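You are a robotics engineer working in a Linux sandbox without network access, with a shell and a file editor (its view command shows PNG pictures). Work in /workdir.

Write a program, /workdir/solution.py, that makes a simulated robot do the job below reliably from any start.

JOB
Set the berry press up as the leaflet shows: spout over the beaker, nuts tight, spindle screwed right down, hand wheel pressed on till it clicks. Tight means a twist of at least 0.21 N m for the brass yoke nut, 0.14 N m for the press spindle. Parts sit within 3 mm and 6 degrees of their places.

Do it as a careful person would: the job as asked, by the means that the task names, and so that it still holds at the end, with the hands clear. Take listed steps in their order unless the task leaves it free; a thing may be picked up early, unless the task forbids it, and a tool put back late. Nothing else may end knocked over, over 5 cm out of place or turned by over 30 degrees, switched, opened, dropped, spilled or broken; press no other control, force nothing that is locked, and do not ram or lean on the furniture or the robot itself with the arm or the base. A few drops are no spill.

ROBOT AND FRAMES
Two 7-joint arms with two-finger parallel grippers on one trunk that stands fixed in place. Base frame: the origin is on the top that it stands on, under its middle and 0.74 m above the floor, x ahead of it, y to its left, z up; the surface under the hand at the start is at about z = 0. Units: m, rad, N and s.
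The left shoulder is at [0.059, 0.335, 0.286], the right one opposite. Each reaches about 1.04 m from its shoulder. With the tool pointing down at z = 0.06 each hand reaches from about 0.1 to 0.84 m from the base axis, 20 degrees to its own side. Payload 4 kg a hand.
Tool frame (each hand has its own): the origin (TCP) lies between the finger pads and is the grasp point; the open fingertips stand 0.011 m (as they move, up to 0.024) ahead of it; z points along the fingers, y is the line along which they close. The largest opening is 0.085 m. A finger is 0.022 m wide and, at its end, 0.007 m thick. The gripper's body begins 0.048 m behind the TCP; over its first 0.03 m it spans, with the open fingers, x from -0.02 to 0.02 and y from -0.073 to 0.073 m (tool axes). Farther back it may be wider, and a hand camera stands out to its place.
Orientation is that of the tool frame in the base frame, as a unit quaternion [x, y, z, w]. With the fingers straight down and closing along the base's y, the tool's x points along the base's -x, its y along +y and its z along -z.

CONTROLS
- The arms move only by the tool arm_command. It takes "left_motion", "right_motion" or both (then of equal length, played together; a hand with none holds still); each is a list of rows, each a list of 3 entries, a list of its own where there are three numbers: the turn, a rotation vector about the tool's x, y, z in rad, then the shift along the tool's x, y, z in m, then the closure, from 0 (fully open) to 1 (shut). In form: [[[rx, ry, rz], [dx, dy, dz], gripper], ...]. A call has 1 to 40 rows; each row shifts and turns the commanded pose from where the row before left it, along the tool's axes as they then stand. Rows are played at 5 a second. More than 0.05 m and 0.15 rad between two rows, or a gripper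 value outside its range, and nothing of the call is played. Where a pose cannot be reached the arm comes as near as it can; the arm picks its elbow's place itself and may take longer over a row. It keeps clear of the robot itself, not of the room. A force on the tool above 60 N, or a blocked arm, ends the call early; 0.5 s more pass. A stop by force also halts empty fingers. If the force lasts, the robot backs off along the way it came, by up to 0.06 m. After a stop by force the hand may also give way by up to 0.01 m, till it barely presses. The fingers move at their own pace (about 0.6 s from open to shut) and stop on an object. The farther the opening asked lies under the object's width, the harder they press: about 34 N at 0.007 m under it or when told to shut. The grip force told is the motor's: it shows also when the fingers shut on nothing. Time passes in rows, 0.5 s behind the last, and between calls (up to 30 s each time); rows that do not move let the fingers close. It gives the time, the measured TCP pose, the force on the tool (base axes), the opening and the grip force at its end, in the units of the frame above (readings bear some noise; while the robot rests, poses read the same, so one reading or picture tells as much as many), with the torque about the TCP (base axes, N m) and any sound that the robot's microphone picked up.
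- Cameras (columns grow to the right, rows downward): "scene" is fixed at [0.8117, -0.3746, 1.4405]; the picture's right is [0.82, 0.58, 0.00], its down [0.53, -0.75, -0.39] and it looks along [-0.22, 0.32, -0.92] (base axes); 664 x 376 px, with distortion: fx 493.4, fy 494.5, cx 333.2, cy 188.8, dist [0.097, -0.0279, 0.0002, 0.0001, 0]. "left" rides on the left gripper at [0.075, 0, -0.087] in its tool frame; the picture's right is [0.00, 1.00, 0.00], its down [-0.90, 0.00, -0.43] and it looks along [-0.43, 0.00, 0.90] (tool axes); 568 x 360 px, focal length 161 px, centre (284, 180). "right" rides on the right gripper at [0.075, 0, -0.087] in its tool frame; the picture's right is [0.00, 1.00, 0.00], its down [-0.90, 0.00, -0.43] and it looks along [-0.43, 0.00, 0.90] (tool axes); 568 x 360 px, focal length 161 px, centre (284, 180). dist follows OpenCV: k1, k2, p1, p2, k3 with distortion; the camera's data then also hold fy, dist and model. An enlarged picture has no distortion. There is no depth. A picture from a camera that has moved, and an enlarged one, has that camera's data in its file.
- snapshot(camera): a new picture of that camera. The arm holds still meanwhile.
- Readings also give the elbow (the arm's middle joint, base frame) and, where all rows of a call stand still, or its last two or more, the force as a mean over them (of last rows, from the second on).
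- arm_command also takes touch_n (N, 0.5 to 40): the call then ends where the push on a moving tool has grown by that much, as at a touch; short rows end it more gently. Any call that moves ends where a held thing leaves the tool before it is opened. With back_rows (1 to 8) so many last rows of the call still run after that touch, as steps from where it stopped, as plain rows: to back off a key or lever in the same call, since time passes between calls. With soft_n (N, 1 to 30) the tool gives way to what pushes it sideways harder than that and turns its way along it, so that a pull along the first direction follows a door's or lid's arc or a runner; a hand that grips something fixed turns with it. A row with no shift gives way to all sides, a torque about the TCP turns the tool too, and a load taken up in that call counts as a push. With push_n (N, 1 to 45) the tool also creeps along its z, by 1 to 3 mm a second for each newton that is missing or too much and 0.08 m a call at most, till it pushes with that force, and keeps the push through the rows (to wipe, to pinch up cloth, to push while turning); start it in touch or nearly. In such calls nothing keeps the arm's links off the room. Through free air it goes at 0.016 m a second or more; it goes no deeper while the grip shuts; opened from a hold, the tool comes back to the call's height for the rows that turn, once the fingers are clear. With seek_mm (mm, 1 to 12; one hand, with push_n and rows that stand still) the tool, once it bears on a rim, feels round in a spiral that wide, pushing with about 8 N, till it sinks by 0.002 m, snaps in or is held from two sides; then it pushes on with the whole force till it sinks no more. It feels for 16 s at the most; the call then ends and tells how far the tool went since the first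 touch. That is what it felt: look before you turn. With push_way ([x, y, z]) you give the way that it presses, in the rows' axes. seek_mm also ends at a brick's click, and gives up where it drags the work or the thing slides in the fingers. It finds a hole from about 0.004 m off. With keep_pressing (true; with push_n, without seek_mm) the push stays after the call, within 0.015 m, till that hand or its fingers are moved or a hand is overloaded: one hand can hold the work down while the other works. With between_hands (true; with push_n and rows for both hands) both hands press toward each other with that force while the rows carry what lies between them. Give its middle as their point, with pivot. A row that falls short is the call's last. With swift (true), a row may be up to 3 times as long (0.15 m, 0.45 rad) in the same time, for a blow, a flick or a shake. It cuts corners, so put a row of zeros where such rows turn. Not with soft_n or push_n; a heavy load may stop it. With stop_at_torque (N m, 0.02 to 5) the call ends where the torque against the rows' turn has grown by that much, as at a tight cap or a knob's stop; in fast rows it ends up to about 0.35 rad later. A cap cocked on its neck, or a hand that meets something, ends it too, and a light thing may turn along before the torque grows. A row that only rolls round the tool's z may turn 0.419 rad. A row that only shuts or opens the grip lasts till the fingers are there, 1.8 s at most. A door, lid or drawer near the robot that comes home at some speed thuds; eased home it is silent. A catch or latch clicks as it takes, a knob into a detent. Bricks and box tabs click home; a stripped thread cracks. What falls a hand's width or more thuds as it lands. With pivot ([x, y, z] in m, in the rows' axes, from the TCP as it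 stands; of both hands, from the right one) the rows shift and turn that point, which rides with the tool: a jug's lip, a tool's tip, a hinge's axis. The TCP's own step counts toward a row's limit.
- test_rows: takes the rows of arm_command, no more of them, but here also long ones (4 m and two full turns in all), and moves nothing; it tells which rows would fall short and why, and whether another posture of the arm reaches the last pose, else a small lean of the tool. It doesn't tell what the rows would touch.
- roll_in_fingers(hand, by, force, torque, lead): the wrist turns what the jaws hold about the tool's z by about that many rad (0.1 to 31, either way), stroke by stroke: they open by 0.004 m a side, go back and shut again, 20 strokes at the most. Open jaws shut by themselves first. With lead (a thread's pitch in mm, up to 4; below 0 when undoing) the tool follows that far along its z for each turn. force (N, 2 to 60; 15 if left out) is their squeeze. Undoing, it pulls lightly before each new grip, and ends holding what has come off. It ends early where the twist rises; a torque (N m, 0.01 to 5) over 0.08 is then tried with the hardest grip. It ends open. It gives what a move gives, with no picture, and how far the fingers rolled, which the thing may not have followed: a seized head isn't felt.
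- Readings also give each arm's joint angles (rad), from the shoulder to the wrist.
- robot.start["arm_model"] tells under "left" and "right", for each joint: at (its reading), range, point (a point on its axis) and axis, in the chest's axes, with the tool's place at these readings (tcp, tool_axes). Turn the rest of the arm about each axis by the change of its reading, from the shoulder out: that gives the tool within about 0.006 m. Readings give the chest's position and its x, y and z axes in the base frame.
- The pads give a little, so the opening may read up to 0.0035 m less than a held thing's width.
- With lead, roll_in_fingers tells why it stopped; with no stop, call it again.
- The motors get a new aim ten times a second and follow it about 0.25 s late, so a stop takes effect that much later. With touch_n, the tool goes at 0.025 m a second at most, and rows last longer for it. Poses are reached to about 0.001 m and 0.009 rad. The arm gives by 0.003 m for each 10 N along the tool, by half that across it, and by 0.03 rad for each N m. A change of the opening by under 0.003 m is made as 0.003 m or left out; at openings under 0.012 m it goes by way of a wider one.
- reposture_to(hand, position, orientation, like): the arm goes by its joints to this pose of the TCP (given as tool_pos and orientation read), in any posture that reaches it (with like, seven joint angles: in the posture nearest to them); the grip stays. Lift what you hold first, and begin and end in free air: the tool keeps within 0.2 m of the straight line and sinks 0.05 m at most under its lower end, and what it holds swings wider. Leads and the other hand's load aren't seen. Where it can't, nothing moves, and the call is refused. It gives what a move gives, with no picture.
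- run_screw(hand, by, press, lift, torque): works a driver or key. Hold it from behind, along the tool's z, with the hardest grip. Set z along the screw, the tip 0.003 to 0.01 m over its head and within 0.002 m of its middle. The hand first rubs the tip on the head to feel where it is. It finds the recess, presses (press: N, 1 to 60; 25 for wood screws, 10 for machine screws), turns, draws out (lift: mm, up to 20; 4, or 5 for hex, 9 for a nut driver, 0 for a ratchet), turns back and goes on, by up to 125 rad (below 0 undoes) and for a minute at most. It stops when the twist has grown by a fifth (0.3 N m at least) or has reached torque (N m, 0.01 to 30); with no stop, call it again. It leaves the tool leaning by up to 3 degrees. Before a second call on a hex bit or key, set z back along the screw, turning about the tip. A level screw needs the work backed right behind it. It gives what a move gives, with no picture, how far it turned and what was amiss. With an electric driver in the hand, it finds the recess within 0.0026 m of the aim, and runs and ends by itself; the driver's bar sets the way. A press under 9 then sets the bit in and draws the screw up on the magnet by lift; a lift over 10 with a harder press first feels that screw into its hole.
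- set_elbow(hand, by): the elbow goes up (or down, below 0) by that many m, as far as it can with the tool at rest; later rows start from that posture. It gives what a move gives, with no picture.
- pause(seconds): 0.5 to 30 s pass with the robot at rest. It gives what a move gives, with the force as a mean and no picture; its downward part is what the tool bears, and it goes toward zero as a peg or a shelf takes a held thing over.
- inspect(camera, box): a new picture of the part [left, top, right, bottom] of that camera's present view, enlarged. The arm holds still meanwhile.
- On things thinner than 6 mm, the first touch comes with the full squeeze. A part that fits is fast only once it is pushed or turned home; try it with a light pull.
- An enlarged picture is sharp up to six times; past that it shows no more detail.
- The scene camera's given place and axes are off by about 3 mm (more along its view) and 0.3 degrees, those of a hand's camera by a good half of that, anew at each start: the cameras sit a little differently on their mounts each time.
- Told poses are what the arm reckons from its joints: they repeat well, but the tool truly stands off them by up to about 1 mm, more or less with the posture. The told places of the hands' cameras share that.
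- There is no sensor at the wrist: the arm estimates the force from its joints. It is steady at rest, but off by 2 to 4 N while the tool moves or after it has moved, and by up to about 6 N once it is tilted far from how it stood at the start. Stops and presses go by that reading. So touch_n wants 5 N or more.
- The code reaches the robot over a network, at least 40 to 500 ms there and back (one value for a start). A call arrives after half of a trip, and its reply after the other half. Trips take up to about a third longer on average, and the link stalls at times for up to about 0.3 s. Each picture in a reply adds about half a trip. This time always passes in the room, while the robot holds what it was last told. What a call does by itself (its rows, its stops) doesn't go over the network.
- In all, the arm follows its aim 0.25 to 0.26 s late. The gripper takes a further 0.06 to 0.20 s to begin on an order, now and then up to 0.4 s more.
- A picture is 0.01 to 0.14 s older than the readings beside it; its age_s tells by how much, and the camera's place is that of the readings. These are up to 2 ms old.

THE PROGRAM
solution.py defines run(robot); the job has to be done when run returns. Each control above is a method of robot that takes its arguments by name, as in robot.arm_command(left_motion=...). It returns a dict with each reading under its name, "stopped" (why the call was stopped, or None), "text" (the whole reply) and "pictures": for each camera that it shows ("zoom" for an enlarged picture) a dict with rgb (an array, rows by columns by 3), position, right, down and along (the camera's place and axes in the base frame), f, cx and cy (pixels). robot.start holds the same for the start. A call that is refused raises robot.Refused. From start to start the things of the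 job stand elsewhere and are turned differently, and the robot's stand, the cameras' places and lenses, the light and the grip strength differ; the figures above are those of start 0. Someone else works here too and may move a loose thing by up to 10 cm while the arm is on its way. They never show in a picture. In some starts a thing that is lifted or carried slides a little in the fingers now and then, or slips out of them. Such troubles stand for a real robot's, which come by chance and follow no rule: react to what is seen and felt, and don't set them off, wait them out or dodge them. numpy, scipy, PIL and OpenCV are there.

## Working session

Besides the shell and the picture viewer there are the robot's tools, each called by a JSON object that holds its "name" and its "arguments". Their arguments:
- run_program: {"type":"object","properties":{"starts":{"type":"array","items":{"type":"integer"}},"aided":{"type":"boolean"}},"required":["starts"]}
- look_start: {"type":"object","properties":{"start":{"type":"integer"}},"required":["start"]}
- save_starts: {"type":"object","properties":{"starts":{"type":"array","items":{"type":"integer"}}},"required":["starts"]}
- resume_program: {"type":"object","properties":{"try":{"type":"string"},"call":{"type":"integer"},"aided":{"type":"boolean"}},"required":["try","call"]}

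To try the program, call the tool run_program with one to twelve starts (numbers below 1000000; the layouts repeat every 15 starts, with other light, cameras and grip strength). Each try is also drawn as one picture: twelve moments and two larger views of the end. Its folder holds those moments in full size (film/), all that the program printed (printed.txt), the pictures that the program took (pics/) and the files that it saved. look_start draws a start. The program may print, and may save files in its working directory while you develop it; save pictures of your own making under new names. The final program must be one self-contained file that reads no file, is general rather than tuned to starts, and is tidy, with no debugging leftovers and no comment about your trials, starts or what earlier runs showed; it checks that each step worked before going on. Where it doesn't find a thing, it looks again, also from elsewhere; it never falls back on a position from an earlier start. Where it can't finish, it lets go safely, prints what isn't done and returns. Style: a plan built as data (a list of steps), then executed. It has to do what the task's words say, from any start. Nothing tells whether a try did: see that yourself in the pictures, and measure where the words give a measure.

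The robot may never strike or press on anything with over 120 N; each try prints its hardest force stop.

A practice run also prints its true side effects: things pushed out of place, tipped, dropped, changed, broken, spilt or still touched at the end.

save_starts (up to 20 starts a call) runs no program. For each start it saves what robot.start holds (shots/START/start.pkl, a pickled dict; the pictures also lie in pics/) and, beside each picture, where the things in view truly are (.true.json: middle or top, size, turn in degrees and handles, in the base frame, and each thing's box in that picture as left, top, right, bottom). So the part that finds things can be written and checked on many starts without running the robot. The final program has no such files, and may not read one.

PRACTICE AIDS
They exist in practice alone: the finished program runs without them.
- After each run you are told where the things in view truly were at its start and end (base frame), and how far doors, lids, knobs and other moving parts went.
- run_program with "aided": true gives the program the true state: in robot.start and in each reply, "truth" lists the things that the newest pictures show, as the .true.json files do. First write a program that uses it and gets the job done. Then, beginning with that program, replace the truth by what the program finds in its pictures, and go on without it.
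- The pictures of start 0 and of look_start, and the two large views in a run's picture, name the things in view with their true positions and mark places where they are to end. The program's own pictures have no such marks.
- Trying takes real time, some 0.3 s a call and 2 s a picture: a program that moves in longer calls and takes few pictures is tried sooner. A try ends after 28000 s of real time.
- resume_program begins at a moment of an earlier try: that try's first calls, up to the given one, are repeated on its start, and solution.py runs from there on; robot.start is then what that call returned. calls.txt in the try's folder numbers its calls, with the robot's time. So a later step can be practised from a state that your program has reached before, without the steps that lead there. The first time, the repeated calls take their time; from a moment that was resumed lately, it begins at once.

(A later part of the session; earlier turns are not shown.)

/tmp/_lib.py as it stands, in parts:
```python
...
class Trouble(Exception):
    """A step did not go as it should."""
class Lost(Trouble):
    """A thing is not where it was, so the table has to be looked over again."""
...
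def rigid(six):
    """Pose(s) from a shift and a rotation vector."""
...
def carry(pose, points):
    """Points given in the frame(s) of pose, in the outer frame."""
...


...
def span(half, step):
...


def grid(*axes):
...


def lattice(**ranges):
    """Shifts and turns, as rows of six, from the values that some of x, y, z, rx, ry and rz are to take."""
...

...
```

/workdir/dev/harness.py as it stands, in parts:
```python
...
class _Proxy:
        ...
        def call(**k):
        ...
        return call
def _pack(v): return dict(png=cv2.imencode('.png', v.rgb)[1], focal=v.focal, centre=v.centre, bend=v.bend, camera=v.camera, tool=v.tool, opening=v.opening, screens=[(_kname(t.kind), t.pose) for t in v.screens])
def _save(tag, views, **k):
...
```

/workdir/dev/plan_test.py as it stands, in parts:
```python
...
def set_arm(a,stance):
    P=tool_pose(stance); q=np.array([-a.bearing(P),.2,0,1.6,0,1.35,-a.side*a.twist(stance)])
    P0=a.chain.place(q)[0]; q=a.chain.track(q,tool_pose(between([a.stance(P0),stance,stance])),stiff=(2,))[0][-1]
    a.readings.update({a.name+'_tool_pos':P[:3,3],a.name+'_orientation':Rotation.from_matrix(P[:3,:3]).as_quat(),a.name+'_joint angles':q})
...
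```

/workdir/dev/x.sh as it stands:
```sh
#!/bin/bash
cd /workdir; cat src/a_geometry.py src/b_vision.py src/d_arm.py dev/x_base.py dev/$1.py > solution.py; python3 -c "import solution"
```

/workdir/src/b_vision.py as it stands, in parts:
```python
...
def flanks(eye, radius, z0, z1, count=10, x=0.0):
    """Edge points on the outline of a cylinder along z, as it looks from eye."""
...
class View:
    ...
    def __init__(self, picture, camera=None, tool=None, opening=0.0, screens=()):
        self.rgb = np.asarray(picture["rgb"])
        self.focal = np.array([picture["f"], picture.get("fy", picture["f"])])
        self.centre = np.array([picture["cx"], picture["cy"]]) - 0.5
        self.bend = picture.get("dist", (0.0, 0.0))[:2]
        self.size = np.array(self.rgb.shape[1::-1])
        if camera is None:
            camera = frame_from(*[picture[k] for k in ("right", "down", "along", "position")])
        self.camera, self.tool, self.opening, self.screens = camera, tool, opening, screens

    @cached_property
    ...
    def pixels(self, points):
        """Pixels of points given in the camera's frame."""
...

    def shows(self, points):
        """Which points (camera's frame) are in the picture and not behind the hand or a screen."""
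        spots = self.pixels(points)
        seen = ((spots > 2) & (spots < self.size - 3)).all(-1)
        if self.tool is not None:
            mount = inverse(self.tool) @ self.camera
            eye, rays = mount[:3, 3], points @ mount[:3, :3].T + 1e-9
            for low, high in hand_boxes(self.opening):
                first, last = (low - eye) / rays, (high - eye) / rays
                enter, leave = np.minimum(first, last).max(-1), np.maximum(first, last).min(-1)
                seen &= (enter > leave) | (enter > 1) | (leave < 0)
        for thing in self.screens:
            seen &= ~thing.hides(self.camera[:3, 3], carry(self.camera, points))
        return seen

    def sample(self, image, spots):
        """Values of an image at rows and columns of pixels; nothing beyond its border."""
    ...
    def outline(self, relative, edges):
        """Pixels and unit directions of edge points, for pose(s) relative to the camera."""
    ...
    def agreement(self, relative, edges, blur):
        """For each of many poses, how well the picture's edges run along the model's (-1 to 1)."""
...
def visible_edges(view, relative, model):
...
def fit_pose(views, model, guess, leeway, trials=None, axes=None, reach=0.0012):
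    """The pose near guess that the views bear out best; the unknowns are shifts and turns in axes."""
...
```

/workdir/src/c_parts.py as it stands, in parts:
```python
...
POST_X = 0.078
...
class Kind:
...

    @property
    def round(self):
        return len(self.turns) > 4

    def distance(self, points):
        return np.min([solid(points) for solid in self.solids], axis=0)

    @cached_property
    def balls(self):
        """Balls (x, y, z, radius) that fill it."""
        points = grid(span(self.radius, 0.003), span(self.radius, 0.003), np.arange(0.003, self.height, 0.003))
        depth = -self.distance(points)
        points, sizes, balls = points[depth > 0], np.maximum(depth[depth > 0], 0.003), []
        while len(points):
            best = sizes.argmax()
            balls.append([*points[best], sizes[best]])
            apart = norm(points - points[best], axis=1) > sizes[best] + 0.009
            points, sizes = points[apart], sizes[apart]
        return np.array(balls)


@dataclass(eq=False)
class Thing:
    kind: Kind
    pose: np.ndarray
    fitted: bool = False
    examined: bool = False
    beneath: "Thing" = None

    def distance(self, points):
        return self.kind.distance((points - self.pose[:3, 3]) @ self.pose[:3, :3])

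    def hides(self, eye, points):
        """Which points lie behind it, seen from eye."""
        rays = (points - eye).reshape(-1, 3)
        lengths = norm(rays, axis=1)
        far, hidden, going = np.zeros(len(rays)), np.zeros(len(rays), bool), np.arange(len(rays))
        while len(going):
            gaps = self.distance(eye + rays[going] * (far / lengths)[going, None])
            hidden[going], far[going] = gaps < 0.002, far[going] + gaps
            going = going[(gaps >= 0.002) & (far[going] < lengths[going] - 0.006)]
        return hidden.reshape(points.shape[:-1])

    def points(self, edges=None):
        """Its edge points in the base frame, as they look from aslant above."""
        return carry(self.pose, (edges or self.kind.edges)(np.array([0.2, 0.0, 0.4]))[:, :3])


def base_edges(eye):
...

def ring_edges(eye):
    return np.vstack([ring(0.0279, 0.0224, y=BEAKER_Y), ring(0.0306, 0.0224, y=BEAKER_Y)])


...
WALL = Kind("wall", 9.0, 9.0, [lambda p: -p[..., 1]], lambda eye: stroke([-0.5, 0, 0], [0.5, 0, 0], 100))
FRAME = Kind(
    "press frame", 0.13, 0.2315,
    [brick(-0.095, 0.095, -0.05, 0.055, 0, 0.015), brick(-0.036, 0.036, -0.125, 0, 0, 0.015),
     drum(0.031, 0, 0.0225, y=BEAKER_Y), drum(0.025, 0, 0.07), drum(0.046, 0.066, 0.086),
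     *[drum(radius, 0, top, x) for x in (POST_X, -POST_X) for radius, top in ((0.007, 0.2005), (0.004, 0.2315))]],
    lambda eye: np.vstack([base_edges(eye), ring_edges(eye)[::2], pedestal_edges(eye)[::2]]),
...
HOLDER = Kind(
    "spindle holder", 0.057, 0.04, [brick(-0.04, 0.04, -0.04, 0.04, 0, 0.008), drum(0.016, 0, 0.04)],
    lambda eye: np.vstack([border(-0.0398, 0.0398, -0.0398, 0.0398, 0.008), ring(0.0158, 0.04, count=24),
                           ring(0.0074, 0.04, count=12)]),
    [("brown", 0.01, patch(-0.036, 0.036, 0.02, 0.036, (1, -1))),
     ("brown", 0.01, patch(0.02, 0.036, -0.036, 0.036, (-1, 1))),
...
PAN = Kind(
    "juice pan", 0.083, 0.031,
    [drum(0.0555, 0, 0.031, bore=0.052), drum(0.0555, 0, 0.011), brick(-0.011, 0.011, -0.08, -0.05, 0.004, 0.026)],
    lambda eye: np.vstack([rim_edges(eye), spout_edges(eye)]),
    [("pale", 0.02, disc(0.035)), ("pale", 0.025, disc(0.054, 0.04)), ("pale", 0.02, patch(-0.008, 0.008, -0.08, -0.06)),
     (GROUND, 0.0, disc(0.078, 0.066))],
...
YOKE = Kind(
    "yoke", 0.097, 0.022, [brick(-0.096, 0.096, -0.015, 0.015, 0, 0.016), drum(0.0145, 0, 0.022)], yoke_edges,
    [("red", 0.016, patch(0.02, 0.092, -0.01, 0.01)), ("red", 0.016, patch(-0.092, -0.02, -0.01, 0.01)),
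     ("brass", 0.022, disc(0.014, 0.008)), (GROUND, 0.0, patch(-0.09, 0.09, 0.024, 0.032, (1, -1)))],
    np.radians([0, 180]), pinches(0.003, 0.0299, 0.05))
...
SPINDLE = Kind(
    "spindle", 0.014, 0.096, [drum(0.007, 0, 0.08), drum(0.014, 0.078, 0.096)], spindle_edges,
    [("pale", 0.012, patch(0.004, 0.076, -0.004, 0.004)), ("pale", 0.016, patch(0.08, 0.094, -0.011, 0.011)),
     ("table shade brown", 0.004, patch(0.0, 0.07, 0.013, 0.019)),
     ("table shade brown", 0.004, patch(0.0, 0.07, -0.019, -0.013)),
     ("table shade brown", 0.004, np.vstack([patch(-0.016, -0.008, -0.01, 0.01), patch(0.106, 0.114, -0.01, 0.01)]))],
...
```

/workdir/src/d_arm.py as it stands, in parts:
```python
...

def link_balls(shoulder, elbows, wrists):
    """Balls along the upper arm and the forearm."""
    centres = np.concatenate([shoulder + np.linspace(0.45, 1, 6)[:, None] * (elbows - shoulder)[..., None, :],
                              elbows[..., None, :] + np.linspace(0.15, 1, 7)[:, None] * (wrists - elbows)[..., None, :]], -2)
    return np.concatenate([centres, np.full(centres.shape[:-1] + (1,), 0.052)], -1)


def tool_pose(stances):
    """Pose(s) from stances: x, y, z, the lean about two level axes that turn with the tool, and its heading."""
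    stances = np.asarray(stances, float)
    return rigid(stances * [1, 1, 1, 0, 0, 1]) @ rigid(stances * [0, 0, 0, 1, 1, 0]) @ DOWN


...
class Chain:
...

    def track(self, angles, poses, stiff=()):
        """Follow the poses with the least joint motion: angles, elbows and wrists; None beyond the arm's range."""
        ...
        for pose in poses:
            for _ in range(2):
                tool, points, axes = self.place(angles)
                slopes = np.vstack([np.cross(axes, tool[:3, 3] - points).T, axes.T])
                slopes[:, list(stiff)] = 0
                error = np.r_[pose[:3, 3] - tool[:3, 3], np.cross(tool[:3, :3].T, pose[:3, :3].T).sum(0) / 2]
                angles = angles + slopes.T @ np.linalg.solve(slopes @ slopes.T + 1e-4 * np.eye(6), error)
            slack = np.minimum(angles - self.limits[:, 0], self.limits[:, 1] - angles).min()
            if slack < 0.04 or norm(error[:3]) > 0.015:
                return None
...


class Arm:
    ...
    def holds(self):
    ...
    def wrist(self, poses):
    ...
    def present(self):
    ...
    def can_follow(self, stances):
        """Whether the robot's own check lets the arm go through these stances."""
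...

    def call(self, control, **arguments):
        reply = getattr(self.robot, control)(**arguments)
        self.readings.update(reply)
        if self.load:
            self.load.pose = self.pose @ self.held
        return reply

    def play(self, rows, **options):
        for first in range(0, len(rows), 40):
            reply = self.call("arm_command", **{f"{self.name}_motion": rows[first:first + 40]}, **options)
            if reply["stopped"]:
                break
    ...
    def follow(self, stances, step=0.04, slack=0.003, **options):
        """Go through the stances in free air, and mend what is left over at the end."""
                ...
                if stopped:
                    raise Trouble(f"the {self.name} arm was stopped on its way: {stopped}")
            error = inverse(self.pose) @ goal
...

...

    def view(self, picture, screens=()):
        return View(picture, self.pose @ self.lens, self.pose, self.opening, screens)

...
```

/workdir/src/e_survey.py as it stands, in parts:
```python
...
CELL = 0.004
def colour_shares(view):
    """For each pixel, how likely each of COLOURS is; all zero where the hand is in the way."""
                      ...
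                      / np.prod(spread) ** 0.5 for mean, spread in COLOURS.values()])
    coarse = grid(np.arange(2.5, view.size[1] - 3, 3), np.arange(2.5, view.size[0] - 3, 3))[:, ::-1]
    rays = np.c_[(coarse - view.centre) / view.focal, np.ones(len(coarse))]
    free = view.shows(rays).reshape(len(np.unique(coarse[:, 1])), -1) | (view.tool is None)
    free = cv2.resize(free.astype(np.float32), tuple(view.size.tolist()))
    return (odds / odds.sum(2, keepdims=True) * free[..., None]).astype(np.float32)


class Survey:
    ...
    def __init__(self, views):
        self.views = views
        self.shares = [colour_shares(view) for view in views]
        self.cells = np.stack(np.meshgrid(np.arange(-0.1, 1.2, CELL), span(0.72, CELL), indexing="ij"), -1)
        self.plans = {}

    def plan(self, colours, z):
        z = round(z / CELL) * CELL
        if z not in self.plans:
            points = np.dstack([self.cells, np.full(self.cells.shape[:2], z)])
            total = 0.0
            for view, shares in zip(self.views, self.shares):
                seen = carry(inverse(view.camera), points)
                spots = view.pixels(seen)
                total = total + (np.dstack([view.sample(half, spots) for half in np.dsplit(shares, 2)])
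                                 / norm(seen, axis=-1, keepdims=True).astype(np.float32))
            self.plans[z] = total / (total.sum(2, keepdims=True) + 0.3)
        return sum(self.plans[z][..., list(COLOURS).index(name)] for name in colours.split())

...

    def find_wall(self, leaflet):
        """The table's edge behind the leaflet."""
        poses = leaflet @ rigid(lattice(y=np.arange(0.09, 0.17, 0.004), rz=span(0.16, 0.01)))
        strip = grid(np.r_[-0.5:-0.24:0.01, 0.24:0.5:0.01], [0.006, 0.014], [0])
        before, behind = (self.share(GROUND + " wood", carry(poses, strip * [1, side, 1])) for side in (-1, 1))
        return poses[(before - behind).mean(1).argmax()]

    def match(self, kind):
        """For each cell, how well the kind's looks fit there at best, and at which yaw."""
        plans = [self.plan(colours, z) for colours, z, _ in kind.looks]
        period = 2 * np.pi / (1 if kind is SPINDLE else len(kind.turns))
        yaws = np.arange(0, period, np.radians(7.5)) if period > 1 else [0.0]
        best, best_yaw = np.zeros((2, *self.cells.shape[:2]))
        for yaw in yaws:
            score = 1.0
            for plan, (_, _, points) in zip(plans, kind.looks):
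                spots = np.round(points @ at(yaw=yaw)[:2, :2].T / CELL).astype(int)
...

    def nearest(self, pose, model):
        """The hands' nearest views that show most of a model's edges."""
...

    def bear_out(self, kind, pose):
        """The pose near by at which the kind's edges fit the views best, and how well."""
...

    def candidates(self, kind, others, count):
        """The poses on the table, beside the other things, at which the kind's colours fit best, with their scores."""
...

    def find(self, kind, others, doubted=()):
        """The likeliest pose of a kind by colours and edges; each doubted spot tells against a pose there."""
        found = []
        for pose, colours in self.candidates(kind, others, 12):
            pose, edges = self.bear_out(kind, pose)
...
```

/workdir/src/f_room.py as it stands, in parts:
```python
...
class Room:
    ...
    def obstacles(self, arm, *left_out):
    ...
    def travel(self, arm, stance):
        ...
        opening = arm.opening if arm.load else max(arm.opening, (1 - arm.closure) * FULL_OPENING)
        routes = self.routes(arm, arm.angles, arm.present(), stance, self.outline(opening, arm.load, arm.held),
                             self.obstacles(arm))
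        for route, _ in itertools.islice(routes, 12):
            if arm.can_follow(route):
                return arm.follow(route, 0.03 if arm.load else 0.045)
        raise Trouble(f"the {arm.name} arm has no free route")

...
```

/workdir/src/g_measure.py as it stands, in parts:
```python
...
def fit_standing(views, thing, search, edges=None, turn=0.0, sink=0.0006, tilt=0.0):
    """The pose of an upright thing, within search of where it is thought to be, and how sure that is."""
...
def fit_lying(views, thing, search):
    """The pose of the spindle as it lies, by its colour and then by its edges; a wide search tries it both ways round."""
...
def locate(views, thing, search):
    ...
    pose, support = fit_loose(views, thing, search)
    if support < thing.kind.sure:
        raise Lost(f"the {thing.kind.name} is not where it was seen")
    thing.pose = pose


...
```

```bash
cd /workdir && cp -r src /tmp/src_bak && python3 - <<'E'
def edit(p,*pairs):
    s=open(p).read()
    for a,b in pairs:
        assert s.count(a)==1,(p,a,s.count(a))
        s=s.replace(a,b)
    open(p,'w').write(s)
def cut(p,a,b,new):
    s=open(p).read(); i=s.index(a); j=s.index(b,i) if b else len(s); open(p,'w').write(s[:i]+new+s[j:])

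# vision: depth of the screens
edit('src/b_vision.py',
('''    def shows(self, points):
        """Which points (camera's frame) are in the picture and not behind the hand or a screen."""
        spots = self.pixels(points)
        seen = ((spots > 2) & (spots < self.size - 3)).all(-1)
''','''    @cached_property
    def rays(self):
        """Unit rays (camera's frame) through the middles of squares of 4 x 4 pixels."""
        spots = np.dstack(np.meshgrid(*[np.arange(1.5, size, 4) for size in self.size]))
        plane = (spots - self.centre) / self.focal
        plane /= 1 + self.bend[0] * (plane ** 2).sum(2, keepdims=True)
        rays = np.dstack([plane, np.ones(plane.shape[:2])])
        return rays / norm(rays, axis=2, keepdims=True)

    def screen(self, things):
        """Take note of things that stand in the way of the view."""
        rays = self.rays @ self.camera[:3, :3].T
        depths = [thing.depths(self.camera[:3, 3], rays) for thing in things]
        self.depths = np.min(depths, axis=0) if depths else None

    def unscreened(self, points):
        """Which points (camera's frame) are in the picture and not behind a thing."""
        spots = self.pixels(points)
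        seen = ((spots > 2) & (spots < self.size - 3)).all(-1)
        if self.depths is not None:
            columns, rows = np.moveaxis(np.clip(spots, 0, self.size - 1).astype(int) // 4, -1, 0)
            seen &= self.depths[rows, columns] > norm(points, axis=-1) - 0.006
        return seen

    def shows(self, points):
        """Which points (camera's frame) are in the picture and neither behind a thing nor behind the hand."""
        seen = self.unscreened(points)
'''),
('''        for thing in self.screens:
            seen &= ~thing.hides(self.camera[:3, 3], carry(self.camera, points))
''',''),
('''        self.camera, self.tool, self.opening, self.screens = camera, tool, opening, screens
''','''        self.camera, self.tool, self.opening = camera, tool, opening
        self.screen(screens)
'''))
cut('src/c_parts.py','    def hides(self','    def points(self','''    def depths(self, eye, rays):
        """How far each ray from eye goes till it meets the thing."""
        flat = rays.reshape(-1, 3)
        far, going = np.zeros(len(flat)), np.arange(len(flat))
        while len(going):
            gaps = self.distance(eye + far[going, None] * flat[going])
            far[going] += gaps
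            going = going[(gaps > 0.003) & (far[going] < 2.0)]
        return far.reshape(rays.shape[:-1])

''')
edit('src/c_parts.py',('''def ring_edges(eye):''','''def skeleton_edges(eye):
    """The frame's edges that still show when the press is built up."""
    return np.vstack([base_edges(eye), *[flanks(eye, 0.007, 0.12, 0.195, 8, x) for x in (POST_X, -POST_X)]])


def ring_edges(eye):'''))

# arm
cut('src/d_arm.py','def link_balls','def tool_pose','''def link_balls(shoulder, elbows, wrists):
    """Balls along the upper arm and the forearm, with larger ones at the elbow and the wrist."""
    elbows, wrists = elbows[..., None, :], wrists[..., None, :]
    centres = np.concatenate([shoulder + np.linspace(0.45, 1, 6)[:, None] * (elbows - shoulder),
                              elbows + np.linspace(0.15, 1, 7)[:, None] * (wrists - elbows)], -2)
    radii = np.array([0.052] * 4 + [0.062, 0.076, 0.062] + [0.052] * 5 + [0.058])
    return np.concatenate([centres, np.broadcast_to(radii[:, None], centres.shape[:-1] + (1,))], -1)


''')
edit('src/d_arm.py',
('''        found = []
        for pose in poses:''','''        found, least = [], min(0.04, self.slack(angles) - 0.03)
        for pose in poses:'''),
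('''            slack = np.minimum(angles - self.limits[:, 0], self.limits[:, 1] - angles).min()
            if slack < 0.04 or norm(error[:3]) > 0.015:''','''            if self.slack(angles) < least or norm(error[:3]) > 0.015:'''),
('''    def track(self, angles, poses, stiff=()):''','''    def slack(self, angles):
        return np.minimum(angles - self.limits[:, 0], self.limits[:, 1] - angles).min()

    def track(self, angles, poses):'''),
('''                slopes[:, list(stiff)] = 0
''',''),
('''    def call(self, control, **arguments):
        reply = getattr(self.robot, control)(**arguments)
        self.readings.update(reply)
        if self.load:
            self.load.pose = self.pose @ self.held
        return reply
''','''    def call(self, control, **arguments):
        """Use one of the robot's controls, and keep track of the load."""
        reply = getattr(self.robot, control)(**arguments)
        self.readings.update(reply)
        if self.load:
            self.load.pose = self.pose @ self.held
            if not self.holds() or "left the tool" in (reply.get("stopped") or ""):
                thing, self.load = self.load, None
                raise Lost(f"the {thing.kind.name} slipped out of the fingers")
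        return reply
'''),
('''                    raise Trouble(f"the {self.name} arm was stopped on its way: {stopped}")''',
 '''                    raise Lost(f"the {self.name} arm met something on its way: {stopped}")'''),
('''    def view(self, picture, screens=()):''','''    def view(self, picture, screens=()):'''))

# survey
edit('src/e_survey.py',
('''    coarse = grid(np.arange(2.5, view.size[1] - 3, 3), np.arange(2.5, view.size[0] - 3, 3))[:, ::-1]
    rays = np.c_[(coarse - view.centre) / view.focal, np.ones(len(coarse))]
    free = view.shows(rays).reshape(len(np.unique(coarse[:, 1])), -1) | (view.tool is None)
    free = cv2.resize(free.astype(np.float32), tuple(view.size.tolist()))
''','''    free = cv2.resize(view.shows(view.rays).astype(np.float32), tuple(view.size.tolist()))
'''),
('''        self.views = views
        self.shares = [colour_shares(view) for view in views]
        self.cells = np.stack(np.meshgrid(np.arange(-0.1, 1.2, CELL), span(0.72, CELL), indexing="ij"), -1)
        self.plans = {}
''','''        self.views = views
        self.cells = np.stack(np.meshgrid(np.arange(-0.1, 1.2, CELL), span(0.72, CELL), indexing="ij"), -1)
        self.leave_out([])
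        self.shares = [colour_shares(view) for view in views]

    def leave_out(self, things):
        """From now on, leave out what these things hide."""
        self.plans = {}
        for view in self.views:
            view.screen(things)
'''),
('''                spots = view.pixels(seen)
                total = total + (np.dstack([view.sample(half, spots) for half in np.dsplit(shares, 2)])
                                 / norm(seen, axis=-1, keepdims=True).astype(np.float32))
''','''                spots, weights = view.pixels(seen), (view.unscreened(seen) / norm(seen, axis=-1)).astype(np.float32)
                total += np.dstack([view.sample(half, spots) for half in np.dsplit(shares, 2)]) * weights[..., None]
'''))
cut('src/e_survey.py','    def find_wall','    def match','''    def find_wall(self, leaflet):
        """The wall, by the table's edge behind the leaflet; it is taken to be a little nearer than it looks."""
        guess = leaflet @ at(y=0.13)
        views = [view for view in self.views if len(visible_edges(view, inverse(view.camera) @ guess, WALL.edges)) > 25]
        trials = lattice(y=span(0.035, 0.002), rz=span(0.16, 0.004))
        pose, support = fit_pose(views, WALL.edges, guess, [0, 0.04, 0, 0, 0, 0.1], trials, None, 0.004)
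        return pose @ at(y=-0.01) if support > 0.35 else leaflet @ at(y=0.11)

    def follow_frame(self, frame):
        """The frame's pose by its edges, round about where it was."""
        views = self.nearest(frame.pose, base_edges)
        trials = lattice(x=span(0.11, 0.007), y=span(0.11, 0.007), rz=span(0.8, 0.07))
        pose, _ = fit_pose(views, skeleton_edges, frame.pose, [0.1, 0.1, 0, 0, 0, 1], trials, None, 0.006)
        return fit_standing(views, Thing(FRAME, pose), 0.003, skeleton_edges, 0.03, sink=0.0)

''')
cut('src/e_survey.py','    def bear_out','    def candidates','''    def bear_out(self, thing):
        """The pose near by at which a thing's edges fit the views best, and how well."""
        kind, pose = thing.kind, thing.pose
        model = {PAN: rim_edges, SPINDLE: spindle_outline}.get(kind, kind.edges)
        views = self.nearest(pose, model)
        if not views:
            return pose, 0.2
        if kind is SPINDLE:
            pose, support = fit_lying(views, thing, 0.014)
            return pose, max(support, 0.0) * len(views) / (len(views) + 0.3)
        middle = at(*thing.points(model).mean(0))
        steps = span(0.027 if kind is PAN else 0.015, 0.003)
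        trials = lattice(x=steps, y=steps, rz=span(0.1 if kind in (FRAME, YOKE, HOLDER) else 0.0, 0.05))
        trials = middle @ rigid(trials) @ inverse(middle) @ pose
        scores = 0.0
        for view in views:
            edges = visible_edges(view, inverse(view.camera) @ pose, model)
            scores = scores + view.agreement(inverse(view.camera) @ trials, edges[::len(edges) // 60 + 1], 0.001)
        return trials[scores.argmax()], max(scores.max(), 0.0) / (len(views) + 0.3)

''')
cut('src/e_survey.py','    def find(self',None,'''    def find(self, thing, others):
        """The likeliest pose of a thing by colours and edges, rather near to where it was, and not where it was missed."""
        found = []
        for pose, colours in self.candidates(thing.kind, others, 12):
            pose, edges = self.bear_out(replace(thing, pose=pose))
            near = 1 + np.exp(-(norm(pose[:2, 3] - thing.pose[:2, 3]) / 0.13) ** 2) / 2
            doubts = sum(norm(pose[:3, 3] - spot) < 0.015 for spot in thing.missed_at)
            found.append((colours ** 2 * (edges + 0.15) * near * 0.75 ** doubts, pose))
        return max(found, key=lambda pair: pair[0])[1]


''')
edit('src/c_parts.py',('''    beneath: "Thing" = None
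''','''    beneath: "Thing" = None
    missed_at: list = field(default_factory=list)
'''))
edit('src/g_measure.py',('''    if support < thing.kind.sure:
        raise Lost(f"the {thing.kind.name} is not where it was seen")''','''    if support < thing.kind.sure:
        thing.missed_at.append(thing.pose[:3, 3])
        raise Lost(f"the {thing.kind.name} is not where it was seen")'''))
edit('src/f_room.py',
('''        routes = self.routes(arm, arm.angles, arm.present(), stance, self.outline(opening, arm.load, arm.held),
                             self.obstacles(arm))
        for route, _ in itertools.islice(routes, 12):
            if arm.can_follow(route):
                return arm.follow(route, 0.03 if arm.load else 0.045)
        raise''','''        for _ in range(2):
            routes = self.routes(arm, arm.angles, arm.present(), stance, self.outline(opening, arm.load, arm.held),
                                 self.obstacles(arm))
            for route, _ in itertools.islice(routes, 12):
                if arm.can_follow(route):
                    return arm.follow(route, 0.03 if arm.load else 0.045)
            arm.call("set_elbow", hand=arm.name, by=0.15)
        raise'''))
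E
sed -i "s/screens=\[(_kname(t.kind), t.pose) for t in v.screens\])/screens=[], more=dict(depths=v.depths))/" dev/harness.py
sed -i 's/,stiff=(2,))/)/' dev/plan_test.py; grep -n "stiff" dev/*.py | head
```

```text
(no output)
```

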